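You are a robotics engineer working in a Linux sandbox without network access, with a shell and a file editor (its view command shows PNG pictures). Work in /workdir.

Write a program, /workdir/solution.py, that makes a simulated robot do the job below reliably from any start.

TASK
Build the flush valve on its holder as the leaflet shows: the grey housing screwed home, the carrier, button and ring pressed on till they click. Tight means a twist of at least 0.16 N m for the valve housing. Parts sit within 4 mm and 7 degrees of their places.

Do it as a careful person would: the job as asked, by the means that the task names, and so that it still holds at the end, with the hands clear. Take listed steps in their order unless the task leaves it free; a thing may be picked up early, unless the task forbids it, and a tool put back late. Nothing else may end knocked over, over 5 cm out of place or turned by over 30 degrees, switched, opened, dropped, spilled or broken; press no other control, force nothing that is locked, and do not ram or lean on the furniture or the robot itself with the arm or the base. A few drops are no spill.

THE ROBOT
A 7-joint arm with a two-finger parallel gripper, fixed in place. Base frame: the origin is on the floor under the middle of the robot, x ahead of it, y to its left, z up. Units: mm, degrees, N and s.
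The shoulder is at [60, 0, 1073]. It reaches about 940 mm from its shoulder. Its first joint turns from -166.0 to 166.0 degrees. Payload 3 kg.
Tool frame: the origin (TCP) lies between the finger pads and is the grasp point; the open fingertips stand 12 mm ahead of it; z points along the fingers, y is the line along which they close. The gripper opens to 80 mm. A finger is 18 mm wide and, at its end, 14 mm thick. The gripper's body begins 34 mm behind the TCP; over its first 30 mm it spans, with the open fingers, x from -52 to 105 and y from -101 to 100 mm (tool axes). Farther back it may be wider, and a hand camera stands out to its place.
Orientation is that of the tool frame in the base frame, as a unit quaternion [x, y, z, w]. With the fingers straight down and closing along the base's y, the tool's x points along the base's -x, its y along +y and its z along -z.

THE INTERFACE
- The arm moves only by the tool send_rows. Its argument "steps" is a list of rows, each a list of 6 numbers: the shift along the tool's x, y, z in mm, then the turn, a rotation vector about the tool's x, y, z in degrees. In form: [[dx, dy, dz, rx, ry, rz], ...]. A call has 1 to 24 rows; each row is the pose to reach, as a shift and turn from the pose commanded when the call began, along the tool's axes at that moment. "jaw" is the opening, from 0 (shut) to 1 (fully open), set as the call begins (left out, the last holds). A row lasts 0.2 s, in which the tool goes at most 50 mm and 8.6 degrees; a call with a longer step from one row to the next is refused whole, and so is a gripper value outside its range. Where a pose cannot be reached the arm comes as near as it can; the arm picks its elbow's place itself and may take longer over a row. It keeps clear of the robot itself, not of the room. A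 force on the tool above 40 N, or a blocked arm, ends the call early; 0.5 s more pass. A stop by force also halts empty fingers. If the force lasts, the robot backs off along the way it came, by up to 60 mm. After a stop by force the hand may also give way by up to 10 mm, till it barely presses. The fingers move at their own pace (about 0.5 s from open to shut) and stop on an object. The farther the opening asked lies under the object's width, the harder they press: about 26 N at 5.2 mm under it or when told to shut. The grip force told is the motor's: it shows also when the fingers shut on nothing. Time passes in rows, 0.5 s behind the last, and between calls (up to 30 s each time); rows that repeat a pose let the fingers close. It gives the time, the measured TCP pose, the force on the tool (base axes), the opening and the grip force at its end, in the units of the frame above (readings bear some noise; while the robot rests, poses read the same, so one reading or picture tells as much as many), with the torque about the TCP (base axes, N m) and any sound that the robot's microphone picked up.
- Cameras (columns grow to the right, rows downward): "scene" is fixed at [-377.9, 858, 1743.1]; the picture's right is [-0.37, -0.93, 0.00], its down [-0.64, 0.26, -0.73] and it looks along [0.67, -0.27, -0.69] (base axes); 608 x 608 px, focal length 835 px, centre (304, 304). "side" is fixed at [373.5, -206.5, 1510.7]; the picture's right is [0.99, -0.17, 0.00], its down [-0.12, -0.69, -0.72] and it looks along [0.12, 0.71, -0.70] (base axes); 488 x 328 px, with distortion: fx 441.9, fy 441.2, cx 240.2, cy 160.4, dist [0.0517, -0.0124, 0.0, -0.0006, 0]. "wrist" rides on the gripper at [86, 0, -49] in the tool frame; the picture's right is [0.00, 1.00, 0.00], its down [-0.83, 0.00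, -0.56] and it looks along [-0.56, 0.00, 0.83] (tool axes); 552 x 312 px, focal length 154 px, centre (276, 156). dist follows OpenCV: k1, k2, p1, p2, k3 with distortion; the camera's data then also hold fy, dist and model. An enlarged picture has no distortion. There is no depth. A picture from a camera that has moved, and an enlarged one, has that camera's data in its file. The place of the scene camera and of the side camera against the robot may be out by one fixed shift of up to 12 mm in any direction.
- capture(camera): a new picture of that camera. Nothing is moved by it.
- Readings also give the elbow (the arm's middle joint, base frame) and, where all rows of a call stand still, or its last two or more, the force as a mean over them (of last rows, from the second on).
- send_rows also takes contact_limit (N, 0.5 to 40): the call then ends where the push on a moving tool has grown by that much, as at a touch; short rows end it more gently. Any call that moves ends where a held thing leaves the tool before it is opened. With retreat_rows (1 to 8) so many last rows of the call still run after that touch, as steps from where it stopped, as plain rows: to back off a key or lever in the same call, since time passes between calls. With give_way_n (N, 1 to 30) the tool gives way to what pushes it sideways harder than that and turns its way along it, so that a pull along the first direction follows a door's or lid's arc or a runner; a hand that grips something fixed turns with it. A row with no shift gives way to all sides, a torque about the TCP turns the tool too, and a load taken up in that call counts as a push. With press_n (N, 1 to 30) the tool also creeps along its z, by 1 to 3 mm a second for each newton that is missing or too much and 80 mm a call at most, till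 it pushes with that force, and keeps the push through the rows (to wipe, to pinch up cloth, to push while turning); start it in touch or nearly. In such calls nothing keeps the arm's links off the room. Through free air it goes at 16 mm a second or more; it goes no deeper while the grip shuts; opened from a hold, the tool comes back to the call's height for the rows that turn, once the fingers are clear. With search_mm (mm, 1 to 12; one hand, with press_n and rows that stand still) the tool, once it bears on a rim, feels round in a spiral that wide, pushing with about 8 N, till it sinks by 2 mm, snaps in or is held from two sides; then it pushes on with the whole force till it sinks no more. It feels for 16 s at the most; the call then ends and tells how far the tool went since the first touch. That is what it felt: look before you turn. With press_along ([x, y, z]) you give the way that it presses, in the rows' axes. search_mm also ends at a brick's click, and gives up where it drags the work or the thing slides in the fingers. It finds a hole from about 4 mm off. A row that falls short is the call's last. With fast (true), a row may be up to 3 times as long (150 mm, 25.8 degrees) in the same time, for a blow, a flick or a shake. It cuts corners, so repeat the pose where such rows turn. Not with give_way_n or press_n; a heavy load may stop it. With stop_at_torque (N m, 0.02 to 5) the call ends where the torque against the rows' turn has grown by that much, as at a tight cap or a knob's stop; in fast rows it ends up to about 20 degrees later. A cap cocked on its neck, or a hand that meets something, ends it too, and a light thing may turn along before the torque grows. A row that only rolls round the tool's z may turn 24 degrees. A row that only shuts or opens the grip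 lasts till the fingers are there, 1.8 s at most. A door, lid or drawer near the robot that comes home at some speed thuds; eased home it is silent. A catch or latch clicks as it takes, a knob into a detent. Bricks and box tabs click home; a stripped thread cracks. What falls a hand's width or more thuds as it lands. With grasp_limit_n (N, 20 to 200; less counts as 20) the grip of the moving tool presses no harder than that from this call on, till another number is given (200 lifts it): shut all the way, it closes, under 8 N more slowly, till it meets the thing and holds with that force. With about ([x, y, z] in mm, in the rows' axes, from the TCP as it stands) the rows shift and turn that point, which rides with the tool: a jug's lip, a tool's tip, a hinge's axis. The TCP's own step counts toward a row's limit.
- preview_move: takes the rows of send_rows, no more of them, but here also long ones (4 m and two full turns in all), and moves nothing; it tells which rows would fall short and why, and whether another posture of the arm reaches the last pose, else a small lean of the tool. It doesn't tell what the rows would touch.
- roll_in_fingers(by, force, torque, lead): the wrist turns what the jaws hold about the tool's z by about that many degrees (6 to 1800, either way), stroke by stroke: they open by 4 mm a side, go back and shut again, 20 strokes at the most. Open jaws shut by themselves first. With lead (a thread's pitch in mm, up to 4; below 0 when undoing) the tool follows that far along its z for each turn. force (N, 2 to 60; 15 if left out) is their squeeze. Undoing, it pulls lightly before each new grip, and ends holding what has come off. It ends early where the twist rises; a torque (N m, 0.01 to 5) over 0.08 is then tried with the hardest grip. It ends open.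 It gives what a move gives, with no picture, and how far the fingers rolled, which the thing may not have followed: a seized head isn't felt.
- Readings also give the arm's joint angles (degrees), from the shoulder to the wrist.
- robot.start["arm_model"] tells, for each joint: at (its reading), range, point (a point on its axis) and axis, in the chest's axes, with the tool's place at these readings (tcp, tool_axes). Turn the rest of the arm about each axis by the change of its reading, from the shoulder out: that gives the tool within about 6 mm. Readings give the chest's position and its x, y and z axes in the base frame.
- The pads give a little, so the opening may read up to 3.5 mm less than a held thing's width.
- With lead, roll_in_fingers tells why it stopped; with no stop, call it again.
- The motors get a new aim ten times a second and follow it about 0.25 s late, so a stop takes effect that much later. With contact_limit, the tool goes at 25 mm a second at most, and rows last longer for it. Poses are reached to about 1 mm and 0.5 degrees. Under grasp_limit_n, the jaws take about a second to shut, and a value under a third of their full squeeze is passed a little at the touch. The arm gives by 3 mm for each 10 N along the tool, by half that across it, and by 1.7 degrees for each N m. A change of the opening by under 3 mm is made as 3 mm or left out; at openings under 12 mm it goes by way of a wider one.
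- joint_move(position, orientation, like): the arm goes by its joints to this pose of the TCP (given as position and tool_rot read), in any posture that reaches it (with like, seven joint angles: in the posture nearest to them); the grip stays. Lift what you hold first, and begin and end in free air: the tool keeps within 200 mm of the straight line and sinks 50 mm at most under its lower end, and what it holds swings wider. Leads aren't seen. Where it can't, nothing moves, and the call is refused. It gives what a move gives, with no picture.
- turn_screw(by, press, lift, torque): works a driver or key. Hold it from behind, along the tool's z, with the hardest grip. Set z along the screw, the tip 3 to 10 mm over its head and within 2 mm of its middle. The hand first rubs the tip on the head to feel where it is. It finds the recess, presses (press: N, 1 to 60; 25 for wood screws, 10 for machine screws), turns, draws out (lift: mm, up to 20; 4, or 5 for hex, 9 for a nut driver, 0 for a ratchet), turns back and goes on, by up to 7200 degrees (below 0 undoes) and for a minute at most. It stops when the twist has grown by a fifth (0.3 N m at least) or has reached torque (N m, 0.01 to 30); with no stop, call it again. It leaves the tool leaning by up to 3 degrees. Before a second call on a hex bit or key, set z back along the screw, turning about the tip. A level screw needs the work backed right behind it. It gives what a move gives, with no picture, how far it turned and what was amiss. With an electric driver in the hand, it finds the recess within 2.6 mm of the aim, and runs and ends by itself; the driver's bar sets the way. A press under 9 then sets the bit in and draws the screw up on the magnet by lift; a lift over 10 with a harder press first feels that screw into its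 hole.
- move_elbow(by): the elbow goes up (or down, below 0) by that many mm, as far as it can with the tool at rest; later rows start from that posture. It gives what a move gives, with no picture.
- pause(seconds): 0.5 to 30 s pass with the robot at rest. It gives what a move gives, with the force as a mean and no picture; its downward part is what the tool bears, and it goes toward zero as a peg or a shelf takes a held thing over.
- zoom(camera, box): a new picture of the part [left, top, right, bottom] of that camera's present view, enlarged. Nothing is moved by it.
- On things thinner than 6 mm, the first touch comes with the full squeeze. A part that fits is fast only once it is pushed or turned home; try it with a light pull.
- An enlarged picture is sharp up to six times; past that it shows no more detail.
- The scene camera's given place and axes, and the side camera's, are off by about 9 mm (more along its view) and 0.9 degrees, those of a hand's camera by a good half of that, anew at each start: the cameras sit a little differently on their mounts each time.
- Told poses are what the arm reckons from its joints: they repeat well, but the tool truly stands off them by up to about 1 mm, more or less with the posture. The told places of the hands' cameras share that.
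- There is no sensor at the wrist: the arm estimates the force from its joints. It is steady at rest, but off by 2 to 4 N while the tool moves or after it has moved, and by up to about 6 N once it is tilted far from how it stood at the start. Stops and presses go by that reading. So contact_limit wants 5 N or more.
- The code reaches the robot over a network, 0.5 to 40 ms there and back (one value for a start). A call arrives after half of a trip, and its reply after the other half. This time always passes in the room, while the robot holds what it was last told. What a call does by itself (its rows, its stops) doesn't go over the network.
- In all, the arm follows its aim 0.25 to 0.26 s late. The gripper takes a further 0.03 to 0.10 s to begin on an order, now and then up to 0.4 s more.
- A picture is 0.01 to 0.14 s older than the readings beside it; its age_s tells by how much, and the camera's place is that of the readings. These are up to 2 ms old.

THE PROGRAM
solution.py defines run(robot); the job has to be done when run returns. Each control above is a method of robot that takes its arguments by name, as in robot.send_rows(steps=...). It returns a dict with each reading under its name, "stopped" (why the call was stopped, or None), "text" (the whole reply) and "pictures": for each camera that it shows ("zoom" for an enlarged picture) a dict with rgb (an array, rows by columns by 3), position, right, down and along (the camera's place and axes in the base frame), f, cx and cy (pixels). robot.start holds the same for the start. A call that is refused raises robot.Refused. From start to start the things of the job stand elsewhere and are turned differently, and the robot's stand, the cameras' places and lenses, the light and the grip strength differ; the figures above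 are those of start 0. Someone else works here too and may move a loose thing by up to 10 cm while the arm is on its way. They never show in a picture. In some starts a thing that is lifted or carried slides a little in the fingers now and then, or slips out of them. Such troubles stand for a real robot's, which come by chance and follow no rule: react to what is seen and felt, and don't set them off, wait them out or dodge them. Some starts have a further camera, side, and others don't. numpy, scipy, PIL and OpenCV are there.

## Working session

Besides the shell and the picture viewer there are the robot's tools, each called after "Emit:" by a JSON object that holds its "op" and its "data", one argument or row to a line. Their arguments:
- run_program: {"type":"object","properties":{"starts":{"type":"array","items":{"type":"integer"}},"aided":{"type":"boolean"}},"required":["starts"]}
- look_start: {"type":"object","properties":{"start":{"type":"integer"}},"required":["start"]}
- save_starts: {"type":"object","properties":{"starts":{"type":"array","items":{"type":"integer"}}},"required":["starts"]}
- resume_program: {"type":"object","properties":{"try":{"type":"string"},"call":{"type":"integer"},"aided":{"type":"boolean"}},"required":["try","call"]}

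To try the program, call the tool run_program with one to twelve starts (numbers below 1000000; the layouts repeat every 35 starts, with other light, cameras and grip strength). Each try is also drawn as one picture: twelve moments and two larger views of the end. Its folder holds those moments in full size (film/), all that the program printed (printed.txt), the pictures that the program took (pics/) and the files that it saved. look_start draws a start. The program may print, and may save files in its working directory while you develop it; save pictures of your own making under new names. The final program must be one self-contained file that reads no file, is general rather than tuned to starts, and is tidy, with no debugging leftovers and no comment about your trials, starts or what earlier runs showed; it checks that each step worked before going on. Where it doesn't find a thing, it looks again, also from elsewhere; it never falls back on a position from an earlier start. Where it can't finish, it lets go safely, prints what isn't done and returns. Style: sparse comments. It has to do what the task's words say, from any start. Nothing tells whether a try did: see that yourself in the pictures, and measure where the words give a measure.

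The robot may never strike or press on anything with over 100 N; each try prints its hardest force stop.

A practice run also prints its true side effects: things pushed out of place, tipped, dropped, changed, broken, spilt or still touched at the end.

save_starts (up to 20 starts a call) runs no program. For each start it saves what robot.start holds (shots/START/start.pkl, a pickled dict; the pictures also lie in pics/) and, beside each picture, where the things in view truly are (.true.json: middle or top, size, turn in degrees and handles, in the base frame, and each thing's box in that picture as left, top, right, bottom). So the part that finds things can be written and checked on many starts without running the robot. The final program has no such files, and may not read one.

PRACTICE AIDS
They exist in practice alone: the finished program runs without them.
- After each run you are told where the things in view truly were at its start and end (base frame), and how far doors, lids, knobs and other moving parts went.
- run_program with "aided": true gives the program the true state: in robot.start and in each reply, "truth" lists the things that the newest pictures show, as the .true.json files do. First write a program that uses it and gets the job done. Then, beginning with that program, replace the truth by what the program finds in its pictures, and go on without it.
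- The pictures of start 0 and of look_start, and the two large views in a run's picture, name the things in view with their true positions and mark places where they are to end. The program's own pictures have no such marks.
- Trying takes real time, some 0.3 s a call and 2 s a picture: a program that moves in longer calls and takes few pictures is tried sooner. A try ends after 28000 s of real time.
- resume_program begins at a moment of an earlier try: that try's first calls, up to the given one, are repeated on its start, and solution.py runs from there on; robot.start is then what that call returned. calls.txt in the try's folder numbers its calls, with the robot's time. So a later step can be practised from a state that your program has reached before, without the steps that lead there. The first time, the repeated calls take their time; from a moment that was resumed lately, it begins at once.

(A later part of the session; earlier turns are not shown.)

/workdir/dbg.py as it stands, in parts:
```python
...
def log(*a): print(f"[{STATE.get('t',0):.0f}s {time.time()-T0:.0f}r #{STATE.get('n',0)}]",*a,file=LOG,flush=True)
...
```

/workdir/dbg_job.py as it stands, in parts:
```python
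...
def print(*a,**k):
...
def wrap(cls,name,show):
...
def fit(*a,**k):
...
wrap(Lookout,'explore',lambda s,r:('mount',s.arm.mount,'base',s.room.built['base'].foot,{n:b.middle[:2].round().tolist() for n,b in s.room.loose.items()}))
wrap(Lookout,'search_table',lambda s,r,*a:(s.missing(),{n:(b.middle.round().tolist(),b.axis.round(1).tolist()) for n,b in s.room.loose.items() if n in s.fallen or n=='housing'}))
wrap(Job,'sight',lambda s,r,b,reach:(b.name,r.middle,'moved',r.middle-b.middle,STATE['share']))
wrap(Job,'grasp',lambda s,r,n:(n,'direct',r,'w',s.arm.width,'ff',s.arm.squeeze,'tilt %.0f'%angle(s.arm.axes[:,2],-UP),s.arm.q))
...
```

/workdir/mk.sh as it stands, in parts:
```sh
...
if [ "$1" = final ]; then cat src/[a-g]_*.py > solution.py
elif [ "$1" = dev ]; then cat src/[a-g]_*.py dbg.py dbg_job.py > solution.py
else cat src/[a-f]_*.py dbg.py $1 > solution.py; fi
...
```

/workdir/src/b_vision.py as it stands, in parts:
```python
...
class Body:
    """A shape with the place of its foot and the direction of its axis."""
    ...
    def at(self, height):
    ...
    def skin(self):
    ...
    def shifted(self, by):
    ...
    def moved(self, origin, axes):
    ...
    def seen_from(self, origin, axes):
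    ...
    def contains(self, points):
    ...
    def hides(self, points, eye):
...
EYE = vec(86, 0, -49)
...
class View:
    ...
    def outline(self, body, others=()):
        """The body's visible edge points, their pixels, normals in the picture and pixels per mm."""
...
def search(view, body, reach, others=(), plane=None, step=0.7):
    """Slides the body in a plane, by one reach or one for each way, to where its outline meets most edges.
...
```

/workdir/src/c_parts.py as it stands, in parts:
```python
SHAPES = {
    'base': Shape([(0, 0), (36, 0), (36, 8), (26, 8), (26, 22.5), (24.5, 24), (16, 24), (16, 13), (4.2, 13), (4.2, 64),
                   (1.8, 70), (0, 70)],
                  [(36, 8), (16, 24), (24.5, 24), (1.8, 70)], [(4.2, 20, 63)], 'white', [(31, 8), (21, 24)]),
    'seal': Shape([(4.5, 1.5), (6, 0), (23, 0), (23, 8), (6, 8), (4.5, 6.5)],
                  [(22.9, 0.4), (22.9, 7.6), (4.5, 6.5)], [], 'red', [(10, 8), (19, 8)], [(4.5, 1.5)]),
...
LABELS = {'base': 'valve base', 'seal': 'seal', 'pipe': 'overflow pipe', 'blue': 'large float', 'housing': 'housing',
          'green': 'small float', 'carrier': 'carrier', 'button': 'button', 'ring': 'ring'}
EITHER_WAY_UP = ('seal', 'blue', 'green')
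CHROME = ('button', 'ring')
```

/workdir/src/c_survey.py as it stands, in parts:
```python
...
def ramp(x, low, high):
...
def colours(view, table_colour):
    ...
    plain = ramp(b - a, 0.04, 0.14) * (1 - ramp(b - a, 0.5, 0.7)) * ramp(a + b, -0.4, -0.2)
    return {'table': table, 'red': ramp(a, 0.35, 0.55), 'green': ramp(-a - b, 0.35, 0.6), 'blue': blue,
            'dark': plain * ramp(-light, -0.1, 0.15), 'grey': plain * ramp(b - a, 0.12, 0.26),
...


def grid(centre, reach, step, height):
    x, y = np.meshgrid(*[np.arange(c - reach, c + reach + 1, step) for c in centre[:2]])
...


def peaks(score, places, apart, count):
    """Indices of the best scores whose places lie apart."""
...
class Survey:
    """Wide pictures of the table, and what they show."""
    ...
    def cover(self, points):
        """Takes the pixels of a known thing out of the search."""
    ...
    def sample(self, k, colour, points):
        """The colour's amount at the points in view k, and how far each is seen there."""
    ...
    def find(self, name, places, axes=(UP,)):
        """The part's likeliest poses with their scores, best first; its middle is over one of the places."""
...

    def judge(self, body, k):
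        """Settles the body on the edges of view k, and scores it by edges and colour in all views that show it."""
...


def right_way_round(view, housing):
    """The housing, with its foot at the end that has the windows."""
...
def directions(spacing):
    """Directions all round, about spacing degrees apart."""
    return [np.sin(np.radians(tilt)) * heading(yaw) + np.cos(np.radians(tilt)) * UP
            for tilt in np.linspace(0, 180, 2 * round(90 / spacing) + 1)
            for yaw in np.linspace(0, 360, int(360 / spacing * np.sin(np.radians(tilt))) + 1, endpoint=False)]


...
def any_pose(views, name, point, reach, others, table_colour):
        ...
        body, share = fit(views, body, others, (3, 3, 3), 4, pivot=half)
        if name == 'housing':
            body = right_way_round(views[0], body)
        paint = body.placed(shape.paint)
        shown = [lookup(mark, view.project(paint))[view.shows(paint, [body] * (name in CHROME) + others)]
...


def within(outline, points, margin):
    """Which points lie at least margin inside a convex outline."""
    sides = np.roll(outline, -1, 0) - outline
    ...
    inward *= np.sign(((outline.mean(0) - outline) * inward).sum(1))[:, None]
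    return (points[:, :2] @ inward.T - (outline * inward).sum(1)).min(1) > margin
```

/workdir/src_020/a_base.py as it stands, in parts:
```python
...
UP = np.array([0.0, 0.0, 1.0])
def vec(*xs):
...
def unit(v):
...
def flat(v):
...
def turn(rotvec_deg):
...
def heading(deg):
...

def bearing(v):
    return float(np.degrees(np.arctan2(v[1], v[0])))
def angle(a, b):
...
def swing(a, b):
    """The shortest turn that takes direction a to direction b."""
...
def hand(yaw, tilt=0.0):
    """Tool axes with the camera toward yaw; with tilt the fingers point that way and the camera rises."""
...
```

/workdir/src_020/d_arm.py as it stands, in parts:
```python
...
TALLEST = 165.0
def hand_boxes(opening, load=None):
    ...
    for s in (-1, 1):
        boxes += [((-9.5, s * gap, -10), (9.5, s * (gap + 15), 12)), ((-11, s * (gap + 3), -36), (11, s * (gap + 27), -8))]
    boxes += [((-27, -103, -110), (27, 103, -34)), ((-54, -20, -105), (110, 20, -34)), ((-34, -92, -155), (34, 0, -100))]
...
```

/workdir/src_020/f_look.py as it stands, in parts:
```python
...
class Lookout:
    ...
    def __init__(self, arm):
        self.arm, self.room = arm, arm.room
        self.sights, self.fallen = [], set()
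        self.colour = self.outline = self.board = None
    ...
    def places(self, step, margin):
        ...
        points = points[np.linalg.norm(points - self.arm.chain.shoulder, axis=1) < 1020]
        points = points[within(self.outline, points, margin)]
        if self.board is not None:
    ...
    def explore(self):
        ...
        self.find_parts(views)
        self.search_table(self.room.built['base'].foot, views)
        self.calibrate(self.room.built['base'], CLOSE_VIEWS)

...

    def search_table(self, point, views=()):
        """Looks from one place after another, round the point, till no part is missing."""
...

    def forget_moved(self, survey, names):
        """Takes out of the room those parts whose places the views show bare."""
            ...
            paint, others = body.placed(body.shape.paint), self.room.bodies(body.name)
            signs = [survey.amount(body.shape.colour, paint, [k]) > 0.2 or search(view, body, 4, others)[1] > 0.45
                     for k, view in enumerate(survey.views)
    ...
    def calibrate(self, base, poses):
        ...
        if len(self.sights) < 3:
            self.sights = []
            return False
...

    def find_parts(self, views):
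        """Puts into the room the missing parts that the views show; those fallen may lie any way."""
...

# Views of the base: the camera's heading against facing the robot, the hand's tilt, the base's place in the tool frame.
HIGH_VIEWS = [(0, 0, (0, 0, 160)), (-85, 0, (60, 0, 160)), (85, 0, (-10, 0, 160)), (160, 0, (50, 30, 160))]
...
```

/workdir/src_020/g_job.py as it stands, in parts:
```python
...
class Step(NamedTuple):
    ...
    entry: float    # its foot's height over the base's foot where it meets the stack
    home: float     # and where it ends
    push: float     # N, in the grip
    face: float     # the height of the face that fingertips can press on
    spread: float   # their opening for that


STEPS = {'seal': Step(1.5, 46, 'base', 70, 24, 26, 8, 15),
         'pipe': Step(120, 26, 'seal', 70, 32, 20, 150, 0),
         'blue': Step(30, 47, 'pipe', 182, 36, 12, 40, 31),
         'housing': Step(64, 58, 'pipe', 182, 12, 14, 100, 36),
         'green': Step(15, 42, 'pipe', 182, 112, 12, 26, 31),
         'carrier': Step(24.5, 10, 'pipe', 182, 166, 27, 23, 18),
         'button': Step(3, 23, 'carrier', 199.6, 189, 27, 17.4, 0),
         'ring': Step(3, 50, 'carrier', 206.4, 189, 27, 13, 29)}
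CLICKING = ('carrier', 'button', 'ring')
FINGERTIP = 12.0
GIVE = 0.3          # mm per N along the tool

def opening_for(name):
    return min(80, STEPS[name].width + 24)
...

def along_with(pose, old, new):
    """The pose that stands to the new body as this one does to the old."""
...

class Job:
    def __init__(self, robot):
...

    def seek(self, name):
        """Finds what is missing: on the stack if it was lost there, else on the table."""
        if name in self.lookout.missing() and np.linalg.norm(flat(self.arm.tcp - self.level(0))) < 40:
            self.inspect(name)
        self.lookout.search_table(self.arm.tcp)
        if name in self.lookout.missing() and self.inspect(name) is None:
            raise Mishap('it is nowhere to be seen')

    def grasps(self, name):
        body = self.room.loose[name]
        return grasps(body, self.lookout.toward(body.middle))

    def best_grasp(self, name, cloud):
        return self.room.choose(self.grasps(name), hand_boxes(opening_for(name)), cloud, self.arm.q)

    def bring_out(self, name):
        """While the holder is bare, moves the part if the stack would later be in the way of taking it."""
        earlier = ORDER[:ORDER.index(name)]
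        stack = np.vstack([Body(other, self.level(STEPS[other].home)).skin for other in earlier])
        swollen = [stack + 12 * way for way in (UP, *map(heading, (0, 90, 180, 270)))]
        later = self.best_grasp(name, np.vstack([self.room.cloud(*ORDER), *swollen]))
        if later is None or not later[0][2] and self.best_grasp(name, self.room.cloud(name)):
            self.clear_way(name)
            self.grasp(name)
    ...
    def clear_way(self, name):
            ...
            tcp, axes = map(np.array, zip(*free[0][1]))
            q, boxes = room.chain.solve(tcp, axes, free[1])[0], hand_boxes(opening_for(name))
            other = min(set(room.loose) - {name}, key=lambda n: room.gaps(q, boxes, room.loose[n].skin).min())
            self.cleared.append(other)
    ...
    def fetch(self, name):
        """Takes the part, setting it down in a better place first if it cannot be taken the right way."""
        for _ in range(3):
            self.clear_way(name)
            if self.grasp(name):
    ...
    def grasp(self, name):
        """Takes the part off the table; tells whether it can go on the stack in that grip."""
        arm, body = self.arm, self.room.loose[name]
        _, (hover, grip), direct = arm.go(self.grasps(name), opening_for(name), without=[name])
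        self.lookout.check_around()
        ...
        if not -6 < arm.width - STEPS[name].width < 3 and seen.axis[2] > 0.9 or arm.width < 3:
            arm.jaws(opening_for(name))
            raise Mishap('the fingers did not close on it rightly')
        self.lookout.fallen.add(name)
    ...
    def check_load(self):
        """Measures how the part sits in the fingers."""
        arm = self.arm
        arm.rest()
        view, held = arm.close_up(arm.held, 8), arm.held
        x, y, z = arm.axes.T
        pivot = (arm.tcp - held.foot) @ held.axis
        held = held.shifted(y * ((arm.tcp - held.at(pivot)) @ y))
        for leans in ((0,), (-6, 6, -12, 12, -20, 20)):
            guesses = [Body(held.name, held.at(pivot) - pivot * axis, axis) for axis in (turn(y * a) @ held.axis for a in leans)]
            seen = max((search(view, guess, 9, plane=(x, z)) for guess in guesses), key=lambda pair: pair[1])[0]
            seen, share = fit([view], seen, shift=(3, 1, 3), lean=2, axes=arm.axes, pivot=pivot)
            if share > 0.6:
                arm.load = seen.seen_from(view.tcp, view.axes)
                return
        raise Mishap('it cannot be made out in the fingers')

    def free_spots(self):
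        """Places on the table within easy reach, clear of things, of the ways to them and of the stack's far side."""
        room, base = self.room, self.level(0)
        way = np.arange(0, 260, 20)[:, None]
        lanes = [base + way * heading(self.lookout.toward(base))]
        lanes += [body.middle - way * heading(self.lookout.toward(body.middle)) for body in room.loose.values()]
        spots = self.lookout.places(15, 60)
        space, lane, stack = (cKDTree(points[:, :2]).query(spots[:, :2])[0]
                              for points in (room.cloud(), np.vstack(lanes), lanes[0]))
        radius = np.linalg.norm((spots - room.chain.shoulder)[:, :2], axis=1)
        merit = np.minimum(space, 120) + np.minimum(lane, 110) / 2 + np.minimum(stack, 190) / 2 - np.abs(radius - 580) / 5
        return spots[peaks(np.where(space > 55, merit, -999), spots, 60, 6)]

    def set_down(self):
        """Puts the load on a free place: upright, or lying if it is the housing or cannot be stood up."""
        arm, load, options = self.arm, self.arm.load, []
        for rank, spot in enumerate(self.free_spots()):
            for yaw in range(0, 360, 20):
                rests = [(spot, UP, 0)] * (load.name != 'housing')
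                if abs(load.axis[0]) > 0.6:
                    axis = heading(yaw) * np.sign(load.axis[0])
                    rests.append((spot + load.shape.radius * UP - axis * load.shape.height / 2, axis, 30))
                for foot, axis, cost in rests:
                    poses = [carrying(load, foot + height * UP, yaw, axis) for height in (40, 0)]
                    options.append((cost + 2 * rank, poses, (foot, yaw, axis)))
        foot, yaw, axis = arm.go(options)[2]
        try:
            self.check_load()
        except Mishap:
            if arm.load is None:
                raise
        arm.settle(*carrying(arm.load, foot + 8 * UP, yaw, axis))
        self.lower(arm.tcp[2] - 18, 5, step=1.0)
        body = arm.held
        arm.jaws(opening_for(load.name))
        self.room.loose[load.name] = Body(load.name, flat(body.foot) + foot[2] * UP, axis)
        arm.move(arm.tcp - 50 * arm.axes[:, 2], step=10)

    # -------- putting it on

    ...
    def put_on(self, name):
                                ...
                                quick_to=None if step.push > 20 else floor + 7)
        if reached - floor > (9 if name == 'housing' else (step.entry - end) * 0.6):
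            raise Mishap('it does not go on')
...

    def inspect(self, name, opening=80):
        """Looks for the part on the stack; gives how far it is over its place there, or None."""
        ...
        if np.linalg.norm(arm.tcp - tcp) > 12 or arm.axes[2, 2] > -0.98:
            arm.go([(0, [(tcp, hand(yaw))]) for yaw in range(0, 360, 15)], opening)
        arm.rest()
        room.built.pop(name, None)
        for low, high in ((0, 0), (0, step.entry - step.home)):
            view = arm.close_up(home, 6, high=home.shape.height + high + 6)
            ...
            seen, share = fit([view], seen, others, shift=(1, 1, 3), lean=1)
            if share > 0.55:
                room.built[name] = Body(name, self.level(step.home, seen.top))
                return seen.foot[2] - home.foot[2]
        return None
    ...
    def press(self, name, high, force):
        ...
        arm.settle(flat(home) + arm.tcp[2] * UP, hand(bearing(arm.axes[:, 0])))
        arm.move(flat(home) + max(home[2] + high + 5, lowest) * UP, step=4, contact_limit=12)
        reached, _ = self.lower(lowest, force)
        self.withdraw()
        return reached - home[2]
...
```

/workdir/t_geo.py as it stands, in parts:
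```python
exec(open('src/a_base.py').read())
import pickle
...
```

View /workdir/v/a.png

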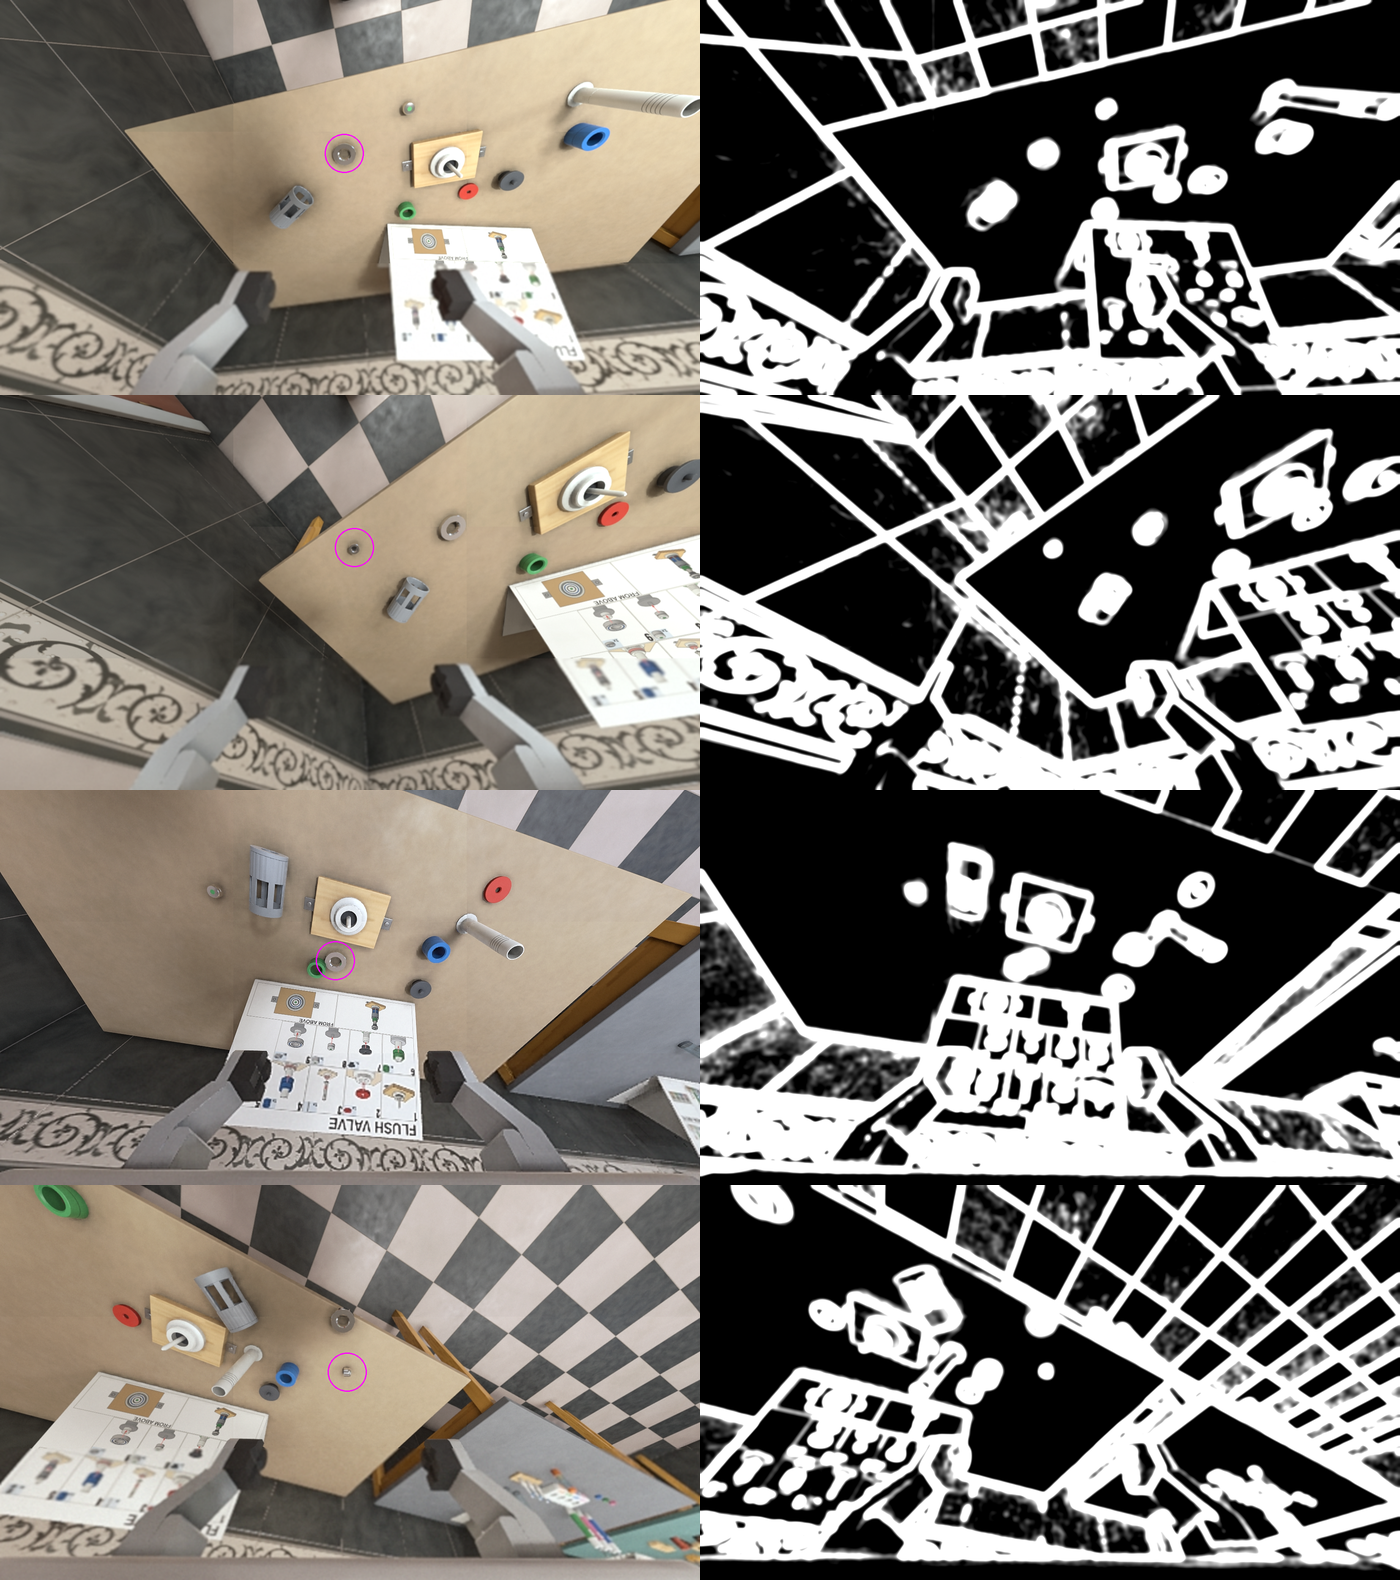

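```bash
cd /workdir && python3 - <<'E'
def edit(p,*pairs):
    s=open(p).read()
    for a,b in pairs:
        if isinstance(a,tuple):
            i=s.index(a[0]); j=s.index(a[1],i); s=s[:i]+b+s[j:]
        else:
            assert a in s,a
            s=s.replace(a,b)
    open(p,'w').write(s)
open('ed.py','w').write('''def edit(p,*pairs):
    s=open(p).read()
    for a,b in pairs:
        if isinstance(a,tuple):
            i=s.index(a[0]); j=s.index(a[1],i); s=s[:i]+b+s[j:]
        else:
            assert a in s,a
            s=s.replace(a,b)
    open(p,'w').write(s)
''')
edit('src/a_base.py',('''def bearing(v):''','''def leaning(yaw, tilt):
    """The direction that leans from straight up toward yaw."""
    return np.sin(np.radians(tilt)) * heading(yaw) + np.cos(np.radians(tilt)) * UP


def bearing(v):'''))
edit('src/c_parts.py',("CHROME = ('button', 'ring')\n","CHROME = ('button', 'ring')\nLYING = {'pipe': 93, 'housing': 90}\n"))
edit('src/d_arm.py',("(9.5, s * (gap + 15), 12)","(9.5, s * (gap + 15), 8)"))
edit('src/c_survey.py',
('''    return {'table': table,''','''    slope = np.sqrt(sum((cv2.Sobel(view.log, -1, i, 1 - i) / 8) ** 2 for i in (0, 1)).sum(2))
    busy = ramp(cv2.GaussianBlur(np.maximum(slope - 0.012, 0), (0, 0), 3), 0.004, 0.02)
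    return {'table': table, 'busy': busy,'''),
('''def grid(centre''','''def sign_of(name):
    """What gives the part away, whichever side is up."""
    return 'busy' if name in CHROME else SHAPES[name].colour


def grid(centre'''),
('''    def judge(self''','''    def clues(self, name, places):
        """Points where the part's middle may be if it lies any way, likeliest first."""
        shape, lying = SHAPES[name], [heading(h) for h in range(0, 360, 15)]
        found = self.find(name, places) + (self.find(name, places, lying) if name in LYING else [])
        found = [body.middle for score, body in sorted(found, key=lambda pair: -pair[0]) if score > 0.3]
        centre, lift = (places.min(0) + places.max(0)) / 2, min(shape.radius, shape.height) * 0.7
        points = grid(centre, np.ptp(places, axis=0).max() / 2, 4, self.table + lift)
        amount = np.max([self.sample(k, sign_of(name), points)[0] for k in range(len(self.views))], 0)
        amount *= cKDTree(places[:, :2]).query(points[..., :2], distance_upper_bound=5)[0] < 5
        amount = cv2.GaussianBlur(amount, (0, 0), shape.extent / 7)
        tops = (amount == cv2.dilate(amount, np.ones((5, 5)))) & (amount > 0.1)
        return found[:2] + [points[tops][i] for i in peaks(amount[tops], points[tops], 30, 8)]

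    def judge(self'''),
(('''    return [np.sin(np.radians(tilt)) * heading''','''            for yaw in np.linspace'''),'''    return [leaning(yaw, tilt) for tilt in np.linspace(0, 180, 2 * round(90 / spacing) + 1)
'''),
('''        if name == 'housing':
            body = right_way_round(views[0], body)
        paint''','''        if abs(body.axis[2]) > 0.97:
            plumb, plumb_share = fit(views, body.turned(np.sign(body.axis[2]) * UP, half), others, (3, 3, 3))
            if plumb_share > share - 0.06:
                body, share = plumb, plumb_share
        if name == 'housing':
            body = right_way_round(views[0], body)
        paint'''),
('''def within(outline, points, margin):
    """Which points lie at least margin inside a convex outline."""''','''def inset(outline, points):
    """How far the points lie inside a convex outline."""'''),
(".sum(1)).min(1) > margin",".sum(1)).min(1)"))
edit('src/f_look.py',
("self.sights, self.fallen = [], set()","self.sights = []"),
("points[within(self.outline, points, margin)]","points[inset(self.outline, points) > margin]"),
('''        self.search_table(self.room.built['base'].foot, views)
''','''        self.search_table(self.room.built['base'].foot)
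'''),
(('''    def search_table''','''    def forget_moved'''),'''    def search_table(self, point):
        """Looks from one place after another, round the point, till no part is missing."""
        room, tried = self.room, []
        radius = np.clip(np.linalg.norm(flat(point - self.arm.chain.shoulder)) - 70, 400, 640)
        try:
            for aside, radius, turned in [(0, radius, 0), *VANTAGES]:
                if not self.missing():
                    break
                room.unexplored = TALLEST
                survey = self.survey([self.overview(self.toward(point) + aside, radius, turned)])
                for name in sorted(self.missing(), key=PLAINEST_FIRST.index):
                    room.unexplored = max(2 * SHAPES[other].extent for other in self.missing())
                    clues = [clue for clue in survey.clues(name, self.free_places(name))
                             if all(other != name or np.linalg.norm(clue - old) > 14 for other, old in tried)]
                    for clue in clues[:3]:
                        tried.append((name, clue))
                        if self.locate(name, clue):
                            survey.cover(room.loose[name].skin)
                            break
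        finally:
            room.unexplored = 0.0

    def locate(self, name, point):
        """Looks closely at a point from three sides; puts the part into the room if it lies there."""
        arm, room, extent = self.arm, self.room, SHAPES[name].extent
        views, yaws, reach = [], [], 13 + extent / 3
        for _ in range(3):
            options = []
            for yaw, lift, (tilt, ahead) in product(range(0, 360, 20), range(0, 241, 40), ((0, 10), (0, -50), (25, 0))):
                apart = min([angle(heading(yaw), heading(other)) for other in yaws] + [90])
                tcp = point + lift * UP - hand(yaw, tilt) @ vec(ahead, 0, 60 + extent)
                if apart > 35:
                    hidden = any(body.hides(point[None], tcp + hand(yaw, tilt) @ EYE)[0] for body in room.built.values())
                    cost = (90 - apart) / 3 + lift / 8 + (tilt - ahead) / 10 + 30 * hidden
                    options.append((cost, [(tcp, hand(yaw, tilt))], yaw))
            choice = room.choose(options, hand_boxes(arm.width), room.cloud(), arm.q)
            if choice is not None:
                arm.travel(choice[1])
                arm.rest()
                yaws.append(choice[0][2])
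                views.append(arm.close_up(Body(name, point), extent + reach - SHAPES[name].radius, -extent, extent))
        if len(views) < 2:
            return False
        score, body = any_pose(views, name, point, reach, room.bodies(), self.colour)
        inside = any(other.contains(body.skin).mean() > 0.1 for other in room.bodies())
        if score < 0.58 or inside or body.skin[:, 2].min() < room.table - 3:
            return False
        room.loose[name] = body
        return True

'''),
("survey.amount(body.shape.colour, paint, [k])","survey.amount(sign_of(body.name), paint, [k])"),
(('''    def find_parts''','''# Views of the base'''),'''    def survey(self, views):
        """A survey of the views, with the known things that are still there left out of it."""
        survey = Survey(views, self.room.table, self.colour)
        self.forget_moved(survey, ORDER)
        for points in [body.skin for body in self.room.bodies()] + [self.board] * (self.board is not None):
            survey.cover(points)
        return survey

    def free_places(self, name):
        places = self.places(2.5 if name in CHROME else 5, 5)
        for other in self.room.bodies():
            places = places[np.linalg.norm((places - other.middle)[:, :2], axis=1) > other.shape.radius + 8]
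        return places

    def find_parts(self, views):
        """Puts into the room the parts that the views show as they were laid out: upright, the housing lying."""
        survey = self.survey(views)
        for name in PLAINEST_FIRST:
            axes = [heading(h) for h in range(0, 360, 15)] if name == 'housing' else [UP]
            score, body = (survey.find(name, self.free_places(name), axes) + [(0, None)])[0]
            if score > (0.33 if name == 'button' else 0.48):
                if name == 'housing':
                    body = right_way_round(min(views, key=lambda v: np.linalg.norm(v.eye - body.middle)), body)
                self.room.loose[name] = body
                survey.cover(body.skin)


'''))
edit('src/g_job.py',
(('''    home: float ''','''CLICKING ='''),'''    home: float     # and where it ends
    bite: float     # how far it has to be on before it may be let go
    push: float     # N, in the grip
    face: float     # the height of the face that fingertips can press on
    spread: float   # their opening for that


STEPS = {'seal': Step(1.5, 46, 'base', 70, 24, 5, 27, 8, 15),
         'pipe': Step(120, 26, 'seal', 70, 32, 15, 20, 150, 0),
         'blue': Step(30, 47, 'pipe', 182, 36, 20, 12, 40, 31),
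         'housing': Step(64, 58, 'pipe', 182, 12, 161, 14, 100, 36),
         'green': Step(15, 42, 'pipe', 182, 112, 15, 12, 26, 31),
         'carrier': Step(24.5, 10, 'pipe', 182, 166, 6, 27, 23, 18),
         'button': Step(3, 23, 'carrier', 199.6, 189, 4, 27, 17.4, 0),
         'ring': Step(3, 50, 'carrier', 206.4, 189, 5, 27, 13, 29)}
'''),
(('''def opening_for''','''def along_with'''),'''def opening_for(body):
    return min(80, (STEPS[body.name].width if body.axis[2] > 0.75 else 2 * body.shape.radius) + 24)


def lean_left(body, axes):
    """How far a low part would still lean if it were taken so and set down again."""
    x, _, z = body.axis @ axes
    tilt = (np.degrees(np.arctan2(x, -z)) + 110) % 360 - 110
    return max(tilt - 42, -20 - tilt, 0)


def standing_grips(body, outward):
    """Grips round a part whose axis is about plumb: (cost, TCP, axes, whether it can go on the stack so)."""
    step, upright = STEPS[body.name], body.axis[2] > 0
    if body.name == 'housing':
        for yaw in range(0, 360, 15):
            yield 0, body.at(76 if upright else 24), hand(yaw, 90 if upright else 60), upright
        return
    standing = body if upright else body.flipped
    tip = step.tip if upright else max(body.shape.height - 14, 3)
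    for yaw, tilt in product(outward + np.arange(0, 360, 15), (0, 12, -12, 24, -24, 33, -33, 40, 50, 60)):
        axes = swing(UP, standing.axis) @ hand(yaw, tilt)
        pad = vec(-np.clip(tilt / 5, -9, 9), 0, FINGERTIP)
        tcp = standing.at(tip + (9 - abs(pad[0])) * np.sin(np.radians(abs(tilt)))) - axes @ pad
        yield abs(tilt) / 4 * upright, tcp, axes, upright and tilt == 0
        if tilt == 40:
            yield 20, tcp - step.width / 10 * heading(yaw), axes, False


def lying_grips(body):
    """Grips round a part that lies on its side."""
    palm, tall = [part[4:] for part in hand_boxes(80)], body.name in LYING
    shares = {0.76: 0, 0.66: 2, 0.87: 3, 0.09: 6, 0.5: 9, 0.3: 9} if tall else {0.61 if body.name == 'carrier' else 0.5: 0}
    tilts = range(-45, 46, 15) if tall else range(-36, 64, 6)
    for way, tilt, roll, share, back in product((1, -1), tilts, range(-14, 15, 7), shares, (0, 5) if tall else (0, 4, 8)):
        axes = turn(body.axis * roll) @ hand(bearing(way * body.axis), tilt)
        tcp = body.at(share * body.shape.height) - back * axes[:, 2]
        if box_gap((body.skin - tcp) @ axes, palm) > 3:
            direct = body.name == 'housing' and way == 1 and share > 0.6 and angle(body.axis, axes[:, 0]) < 9
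            yield shares[share] + (abs(tilt) / 4 + 5 * (way < 0)) * tall + abs(roll) / 3 + back / 2, tcp, axes, direct


def grasps(body, outward, table):
    """Options (cost, [hover, grip], the part with the end up that is to be up, whether it can go on the stack so)."""
    options, standing = [], abs(body.axis[2]) > 0.75
    for part in (body, body.flipped) if body.name in EITHER_WAY_UP else (body,):
        if body.name in EITHER_WAY_UP and part.axis[2] < -0.75:
            continue
        for cost, tcp, axes, direct in standing_grips(part, outward) if standing else lying_grips(part):
            lowest = tcp[2] + FINGERTIP * axes[2, 2] - np.abs(axes[2, :2]) @ (9, opening_for(part) / 2 + 14)
            if lowest > table + 0.6:
                cost += 25 * (not direct) + lean_left(part, axes) / 2 * (body.name not in LYING)
                hover = tcp - (45 if standing and body.name != 'housing' else 65) * axes[:, 2]
                options.append((cost, [(hover, axes), (tcp, axes)], part, direct))
    return options


'''),
('''class Job:''','''def resting(load, spot, yaw, lean, drop):
    """The hand's pose that has the load over the spot, leaning so far toward yaw, drop above the table."""
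    body = Body(load.name, spot, leaning(yaw, lean))
    foot = spot - flat(body.middle - spot) + (spot[2] + drop - body.skin[:, 2].min()) * UP
    return carrying(load, foot, yaw, body.axis)


def releases(load):
    """Ways (cost, lean, drop) to let go of the load over the table, best first: the hand cannot lie flat on it."""
    middles, halves = (part[4:] for part in hand_boxes(80))
    ways, lying = [], LYING.get(load.name)
    for lean in (0, lying, -lying)[load.name == 'housing':] if lying else range(-120, 121, 5):
        tcp, axes = resting(load, np.zeros(3), 0, lean, 0)
        lowest = min((middles @ axes[2] - halves @ np.abs(axes[2])).min() - 5.2,
                     *[-back * axes[2, 2] - radius - 12 for back, radius in WRIST])
        drop = max(-tcp[2] - lowest, 0)
        if axes[2, 2] < 0.1 and angle(hand(0) @ load.axis, leaning(0, lean)) < 100 and not (lying and drop):
            ways.append((abs(lean) / 10 + max(abs(lean) - 25, 0) / 2 + drop / 3, lean, drop))
    return sorted(ways)


class Job:'''),
(('''    def seek''','''    def bring_out'''),'''    def seek(self, name):
        """Finds what is missing: on the stack if it was lost there, else on the table."""
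        lookout, where = self.lookout, self.arm.tcp
        if name in lookout.missing() and np.linalg.norm(flat(where - self.level(0))) < 60 and self.inspect(name) is None:
            lookout.locate(name, flat(self.level(0)) + self.stack_top() * UP)
        lookout.search_table(where)
        if name in lookout.missing() and self.inspect(name) is None:
            raise Mishap('it is nowhere to be seen')

    def grasps(self, name):
        if name not in self.room.loose:
            raise Mishap(f'the {LABELS[name]} is missing')
        body = self.room.loose[name]
        return grasps(body, self.lookout.toward(body.middle), self.room.table)

    def opening(self, name):
        body = self.room.loose[name]
        return opening_for(body.flipped if name in EITHER_WAY_UP and body.axis[2] < 0 else body)

    def best_grasp(self, name, cloud):
        return self.room.choose(self.grasps(name), hand_boxes(self.opening(name)), cloud, self.arm.q)

'''),
("not later[0][2] and","not later[0][3] and"),
("[0], hand_boxes(opening_for(name))\n            other","[0], hand_boxes(self.opening(name))\n            other"),
("        for _ in range(3):\n            self.clear_way","        for _ in range(5):\n            self.clear_way"),
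(('''        arm, body = self.arm, self.room.loose[name]
        _, (hover''','''    def free_spots'''),'''        arm = self.arm
        _, (hover, grip), body, direct = arm.go(self.grasps(name), self.opening(name), without=[name])
        self.lookout.check_around()
        seen = self.sight(body, 12)
        arm.move(*along_with(hover, body, seen))
        arm.move(*along_with(grip, body, seen), step=4, contact_limit=12)
        seen = self.sight(seen, 4)
        arm.settle(*along_with(grip, body, seen))
        opening = arm.width
        arm.shut(seen)
        del self.room.loose[name]
        if not -6 < arm.width - STEPS[name].width < 3 and direct or not 3 < arm.width < opening - 5:
            arm.jaws(opening)
            raise Mishap('the fingers did not close on it rightly')
        arm.move(arm.tcp + 40 * UP, step=8)
        self.check_load()
        return direct

    def check_load(self):
        """Measures how the part sits in the fingers.

        Its distance shows poorly in one picture, so within that doubt it is taken to have slid downward."""
        arm = self.arm
        arm.rest()
        view, held, y = arm.close_up(arm.held, 10), arm.held, arm.axes[:, 1]
        pivot = np.clip((arm.tcp - held.foot) @ held.axis, 3, (STEPS[held.name].tip + held.shape.height) / 2)
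        held = held.shifted(y * ((arm.tcp - held.at(pivot)) @ y))
        ray = unit(held.middle - view.eye)
        side = np.cross(y, ray)
        slope, doubt = ray[2] * side[2] / (side[2] ** 2 + 0.03), 45 / held.shape.extent
        leans = np.arange(0, 24, 60 / held.shape.extent)
        for stray, needed in ((1.4, 0.8), (9.1, 0.6)):
            guesses = [(search(view, held.turned(turn(y * lean) @ held.axis, pivot), (9.8, stray),
                               plane=(side + slope * ray, ray)), lean) for lean in np.r_[leans, -leans[1:]]]
            seen = max(guesses, key=lambda guess: guess[0][1] - 0.004 * abs(guess[1]))[0][0]
            seen, share = fit([view], seen, shift=(3, 1, 3), lean=2, axes=arm.axes, pivot=pivot)
            if share > needed:
                shift = seen.at(pivot) - held.at(pivot)
                seen = seen.shifted(ray * np.clip(slope * (shift @ side) - shift @ ray, -doubt, doubt))
                arm.load = seen.seen_from(view.tcp, view.axes)
                return
        raise Mishap('it cannot be made out in the fingers')

'''),
('''        merit = np.minimum(space, 120) + np.minimum(lane, 110) / 2 + np.minimum(stack, 190) / 2 - np.abs(radius - 580) / 5
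''','''        merit = (np.minimum(space, 120) + np.minimum(lane, 110) / 2 + np.minimum(stack, 190) / 2
                 + np.minimum(inset(self.lookout.outline, spots), 170) / 2 - np.abs(radius - 580) / 5)
'''),
(('''    def set_down''','''    # -------- putting it on'''),'''    def set_down(self):
        """Puts the load on a free place: the housing lying, the others as nearly upright as the grip allows."""
        arm, load = self.arm, self.arm.load
        options = [(cost + 2 * rank, [resting(load, spot, yaw, lean, drop + h) for h in (40, 0.2)], (spot, yaw, lean, drop))
                   for (rank, spot), yaw, (cost, lean, drop)
                   in product(enumerate(self.free_spots()), range(0, 360, 20), releases(load)[:9:2])]
        spot, yaw, lean, drop = arm.go(options)[2]
        try:
            self.check_load()
        except Mishap:
            if arm.load is None:
                raise
        arm.settle(*resting(arm.load, spot, yaw, lean, drop + 8))
        self.lower(arm.tcp[2] - (8 if drop else 18), 5, step=1.0)
        body = arm.held
        arm.jaws(min(arm.width + 26, 80))
        arm.move(arm.tcp + (50 * UP if drop else -50 * arm.axes[:, 2]), step=10)
        if drop < 2 and abs(lean) in (0, LYING.get(load.name)):
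            body = body.turned(leaning(yaw, lean), body.shape.height / 2)
            self.room.loose[load.name] = body.shifted((spot[2] - body.skin[:, 2].min()) * UP)
        self.lookout.search_table(spot)

'''),
('''        if reached - floor > (9 if name == 'housing' else (step.entry - end) * 0.6):''','''        if reached - floor > step.entry - end - step.bite:'''),
("        arm.jaws(opening_for(name))\n        self.withdraw()","        arm.jaws(min(step.width + 24, 80))\n        self.withdraw()"),
(('''        for low, high in ((0, 0)''','''            if share > 0.55:'''),'''        for rise, lean in ((0, 0), (step.entry - step.home, 0), (step.entry - step.home, 12)):
            view = arm.close_up(home, 6, high=home.shape.height + rise + 6)
            guesses = [search(view, home.shifted(h * UP).turned(leaning(yaw, lean), 4), 2.5, others)
                       for h in np.arange(0, rise + 1, 3) for yaw in range(0, 360, 45 if lean else 360)]
            seen = max(guesses, key=lambda pair: pair[1])[0]
            seen, share = fit([view], seen, others, shift=(1, 1, 3), lean=1 + lean / 2)
'''),
('''                room.built[name] = Body(name, self.level(step.home, seen.top))
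''','''                room.built[name] = Body(name, self.level(step.home, over if lean else seen.top))
'''),
('''        arm.move(flat(home) + max(home[2] + high + 5, lowest) * UP, step=4, contact_limit=12)
        reached, _ = self.lower(lowest, force)
''','''        reached, _ = self.lower(lowest, force, quick_to=max(home[2] + high + 5, lowest))
'''),
("def inspect(self, name, opening=80):","def inspect(self, name):"),
("for yaw in range(0, 360, 15)], opening)","for yaw in range(0, 360, 15)], 80)"),
)
edit('dbg_job.py',("if n in s.fallen or n=='housing'","if abs(b.axis[2])<.999 or b.axis[2]<0"),
("wrap(Job,'sight'","""wrap(Lookout,'locate',lambda s,r,n,p:(n,p,r,STATE.get('pose')))
_ap=any_pose
def any_pose(*a):
    r=_ap(*a); STATE['pose']=(len(a[0]),round(float(r[0]),2),r[1].middle,r[1].axis); return r
_shut=Arm.shut
def shut(self,*a,**k):
    f=self.force; _shut(self,*a,**k)
    if np.abs(np.r_[f,self.force]).max()>8: log('shut force',f,self.force)
Arm.shut=shut
wrap(Job,'sight'"""))
E
cat > t15.py <<'E'
from dev import *
class A: pass
def chk(v,held):
    a=A(); a.rest=lambda:0; a.close_up=lambda *x:v; a.held=held; a.axes=v.axes; a.tcp=v.tcp
    j=A(); j.arm=a; Job.check_load(j); return a.load
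import time
for run in ('019_start0','020_start2','020_start3'):
    V=load('runs/'+run); prev={}
    for i,v in enumerate(V):
        v.mount=v.extra['mount']
        if v.tag.endswith('check_load'):
            n=v.tag.split(':')[0]; b=Body(n,v.extra['foot'],v.extra['axis'])
            if not V[i-1].tag.endswith('sight') : b=prev[n].moved(v.tcp,v.axes)
            t=time.time()
            try: prev[n]=chk(v,b); print(run,n,b.seen_from(v.tcp,v.axes).foot,'->',prev[n].foot,prev[n].axis*57.3,'%.1f'%(time.time()-t))
            except Mishap as m: print(run,n,m)
E
python3 t15.py; python3 t13.py 1
```

```text
019_start0 green [-0.3   0.47 27.02] -> [ 0.1   0.14 27.1 ] [ -1.07  -0.39 -57.29] 0.1
019_start0 green [ 0.1   0.14 27.1 ] -> [ 0.12  0.13 27.08] [ -1.1    0.07 -57.29] 0.1
019_start0 seal [-0.22  0.02 14.5 ] -> [-0.32 -0.04 14.56] [  1.62   0.11 -57.28] 0.1
019_start0 seal [-0.32 -0.04 14.56] -> [-0.12 -0.03 14.56] [ -0.82   0.36 -57.29] 0.1
019_start0 pipe [  0.24  -0.61 132.04] -> [  1.34  -0.3  145.79] [ -0.49   0.15 -57.3 ] 0.3
019_start0 pipe [  1.34  -0.3  145.79] -> [  1.07  -0.27 146.09] [ -0.04   0.03 -57.3 ] 0.3
019_start0 blue [-0.09 -0.72 41.92] -> [ 0.5   0.1  41.78] [ -1.     0.   -57.29] 0.1
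019_start0 blue [ 0.5   0.1  41.78] -> [ 0.59  0.05 41.67] [ -1.15   0.07 -57.29] 0.1
019_start0 housing [-75.86   0.26  -0.19] -> [-75.87  -0.34  -0.82] [57.3   0.35  0.  ] 0.2
019_start0 housing [-75.73  -0.    -0.07] -> [-75.49  -3.27  -1.13] [57.24  2.57  0.12] 0.2
019_start0 housing [-75.49  -3.27  -1.13] -> [-75.26  -2.78  -0.64] [57.26  2.21 -0.24] 0.2
019_start0 green [ 0.58  0.23 27.12] -> [ 0.46 -0.01 26.71] [  0.15   0.06 -57.3 ] 0.1
019_start0 green [ 0.46 -0.01 26.71] -> [ 0.96  0.02 26.47] [ -1.25  -0.   -57.29] 0.1
019_start0 carrier [-0.28 -0.75 36.54] -> [-0.5   0.11 36.51] [  0.49  -0.15 -57.3 ] 0.1
019_start0 carrier [-0.5   0.11 36.51] -> [-0.41  0.07 36.45] [  0.48  -0.08 -57.3 ] 0.1
019_start0 button [ 0.82 -0.46 14.79] -> [ 0.73 -0.   14.88] [  0.37   0.09 -57.3 ] 0.0
019_start0 button [ 0.73 -0.   14.88] -> [ 0.71 -0.01 14.86] [  0.46   0.09 -57.3 ] 0.0
019_start0 ring [ 0.12 -0.04 15.26] -> [ 0.12  0.04 15.14] [  0.15  -0.11 -57.3 ] 0.1
019_start0 ring [-0.28 -0.48 15.31] -> [-0.3   0.09 15.09] [  0.01  -0.17 -57.3 ] 0.1
019_start0 ring [-0.3   0.09 15.09] -> [-0.29  0.13 15.11] [ -0.06  -0.14 -57.3 ] 0.1
020_start2 green [ 0.19 -0.15 26.06] -> [ 0.14 -0.1  26.36] [  0.04   0.16 -57.3 ] 0.1
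020_start2 green [ 0.14 -0.1  26.36] -> [ 0.65 -0.2  26.16] [ -1.4    0.64 -57.28] 0.1
020_start2 seal [ 0.52 -0.35 13.09] -> [ 0.43 -0.09 13.11] [  0.86   0.24 -57.29] 0.1
020_start2 seal [ 0.43 -0.09 13.11] -> [ 0.17 -0.11 13.26] [  1.1    0.38 -57.29] 0.1
020_start2 seal [ 0.17 -0.11 13.26] -> [-0.18 -0.09 12.95] [  5.23  -0.55 -57.06] 0.1
020_start2 seal [-0.18 -0.09 12.95] -> [-0.62 -0.08 12.85] [ 10.43  -1.26 -56.33] 0.1
020_start2 seal [-0.49 -0.44 13.64] -> [-0.44 -0.02 13.17] [ -0.81  -0.47 -57.29] 0.1
020_start2 seal [-0.44 -0.02 13.17] -> [-0.48  0.05 13.22] [ -0.37  -1.04 -57.29] 0.1
020_start2 seal [-0.48  0.05 13.22] -> [-1.45 -0.   11.95] [  9.63  -0.95 -56.48] 0.1
020_start2 seal [-1.45 -0.   11.95] -> [-2.4  -0.02 12.18] [ 12.87  -0.89 -55.83] 0.1
020_start2 seal [ 0.3  -0.17 13.09] -> [-0.1  -0.04 12.98] [  1.31  -0.22 -57.28] 0.1
020_start2 seal [-0.1  -0.04 12.98] -> [-0.25 -0.03 13.06] [  1.5   -0.16 -57.28] 0.1
020_start2 pipe [ -0.26   0.7  131.36] -> [  0.68   0.88 131.66] [ -0.12  -0.41 -57.3 ] 0.3
020_start2 pipe [  0.68   0.88 131.66] -> [  0.91   0.92 131.3 ] [  0.31  -0.52 -57.3 ] 0.3
020_start2 blue [ 0.43  0.97 41.17] -> [ 1.07  0.18 41.06] [ -1.05  -0.47 -57.29] 0.1
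020_start2 blue [ 1.07  0.18 41.06] -> [ 1.17  0.21 41.01] [ -1.23  -0.43 -57.29] 0.1
020_start2 housing [-76.14  -0.06  -0.16] -> [-76.14   0.84  -1.06] [57.3  -0.67  0.12] 0.2
020_start2 housing [-76.14   0.84  -1.06] -> [-75.46   0.21  -1.71] [57.3  -0.24  0.65] 0.2
020_start2 green [ 0.2   0.32 26.77] -> [ 0.67 -0.11 26.52] [ -1.18   0.26 -57.29] 0.1
020_start2 green [ 0.67 -0.11 26.52] -> [ 0.69  0.07 26.51] [ -1.24  -0.27 -57.29] 0.1
020_start2 carrier [ 0.69 -0.52 36.54] -> [ 1.61  0.06 36.43] [ -1.76  -0.16 -57.27] 0.1
020_start2 carrier [ 1.61  0.06 36.43] -> [ 0.67 -0.07 36.28] [  0.07   0.03 -57.3 ] 0.1
020_start2 button [ 0.38 -0.27 15.45] -> [ 0.36  0.02 15.31] [ -0.18  -0.46 -57.3 ] 0.0
020_start2 button [ 0.36  0.02 15.31] -> [ 0.31  0.01 15.25] [  0.09  -0.44 -57.3 ] 0.0
020_start2 ring [ 0.76 -0.29 15.3 ] -> [ 0.76  0.   15.28] [  0.04  -0.32 -57.3 ] 0.1
020_start2 ring [ 0.76  0.   15.28] -> [ 0.77 -0.   15.29] [  0.02  -0.35 -57.3 ] 0.1
020_start3 carrier [-7.06 -0.16 36.63] -> [-6.76 -0.19 36.45] [ 11.48   0.11 -56.14] 0.1
020_start3 carrier [-6.76 -0.19 36.45] -> [-6.66 -0.07 36.43] [ 11.3   -0.1  -56.17] 0.1
020_start3 button [-5.71  0.33 16.06] -> [-5.71 -0.13 15.95] [ 23.2    0.07 -52.39] 0.0
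020_start3 button [-5.71 -0.13 15.95] -> [-5.78  0.02 16.06] [ 23.36  -0.37 -52.32] 0.0
020_start3 seal [ 0.63 -0.33 12.94] -> [ 0.73 -0.16 12.55] [ -1.19   0.2  -57.29] 0.1
020_start3 seal [ 0.73 -0.16 12.55] -> [ 0.47 -0.2  12.5 ] [  1.93   0.11 -57.27] 0.1
020_start3 pipe [  0.9    0.26 130.72] -> [  1.86   0.17 129.34] [  0.48   0.02 -57.3 ] 0.2
020_start3 pipe [  1.86   0.17 129.34] -> [  1.12   0.1  129.68] [  0.03  -0.08 -57.3 ] 0.2
020_start3 blue [ 0.95  0.4  42.19] -> [ 0.87 -0.3  41.68] [ -0.15   0.2  -57.3 ] 0.1
020_start3 blue [ 0.87 -0.3  41.68] -> [ 0.89 -0.21 41.71] [ -0.17   0.05 -57.3 ] 0.1
020_start3 housing [-75.37  -0.38   3.99] -> [-74.18  -1.99   2.89] [57.28  1.41  0.36] 0.2
020_start3 housing [-74.18  -1.99   2.89] -> [-74.16  -2.13   2.93] [57.28  1.46  0.34] 0.2
020_start3 green [ 0.11  0.38 26.07] -> [ 0.01 -0.05 26.02] [  0.27  -0.07 -57.3 ] 0.1
020_start3 green [ 0.01 -0.05 26.02] -> [ 0.02  0.03 26.02] [  0.25  -0.13 -57.3 ] 0.1
020_start3 carrier [ 0.38  0.02 36.21] -> [ 0.04  0.09 36.59] [  0.69  -0.24 -57.3 ] 0.1
020_start3 carrier [ 0.04  0.09 36.59] -> [ 0.11  0.02 36.57] [  0.56  -0.12 -57.3 ] 0.1
020_start3 button [ 0.34 -0.33 15.1 ] -> [ 0.39 -0.04 14.97] [ -0.13  -0.08 -57.3 ] 0.0
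020_start3 button [ 0.39 -0.04 14.97] -> [ 0.31 -0.02 14.9 ] [  0.33  -0.15 -57.3 ] 0.0
020_start3 ring [ 0.58  0.32 14.28] -> [ 0.56 -0.05 14.35] [ -0.03  -0.08 -57.3 ] 0.1
020_start3 ring [ 0.56 -0.05 14.35] -> [ 0.57 -0.02 14.36] [ -0.07  -0.12 -57.3 ] 0.1
35 ring 180 -> 180 err [ 0.53 -0.24  0.37] score 0.81 low 739.9 7.9s
35 button 180 -> 180 err [ 0.19 -0.61 -0.53] score 0.78 low 739.8 6.2s
35 carrier 180 -> 180 err [-0.16  0.01 -0.33] score 0.90 low 739.9 6.5s
35 green 90 -> 90 err [ 0.29 -0.65 -0.23] score 0.87 low 739.9 3.2s
36 ring 0 -> 0 err [-0.14  0.6   0.59] score 0.95 low 740.1 7.2s
36 button 0 -> 0 err [ 0.32  0.28 -0.54] score 0.98 low 739.8 6.0s
36 carrier 0 -> 0 err [0.05 0.41 0.42] score 0.92 low 740.6 5.1s
36 pipe 93 -> 93 err [ 0.69 -0.1  -0.3 ] score 0.79 low 739.7 5.0s
37 ring 180 -> 180 err [ 0.02 -0.55  0.11] score 0.82 low 739.6 7.0s
37 button 0 -> 0 err [-0.19 -0.58 -0.91] score 0.98 low 757.4 6.2s
37 carrier 151 -> 152 err [ 0.34 -0.1  -0.86] score 0.94 low 751.3 4.8s
37 blue 180 -> 0 err [-0.53  0.22 -0.31] score 0.93 low 739.7 3.2s
38 button 90 -> 89 err [ 0.32 -0.02 -0.65] score 0.91 low 740.0 5.3s
38 carrier 148 -> 148 err [-0.44  0.36 -0.41] score 0.90 low 740.7 4.7s
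38 pipe 93 -> 93 err [ 0.17 -0.59  0.01] score 0.78 low 740.0 5.1s
```

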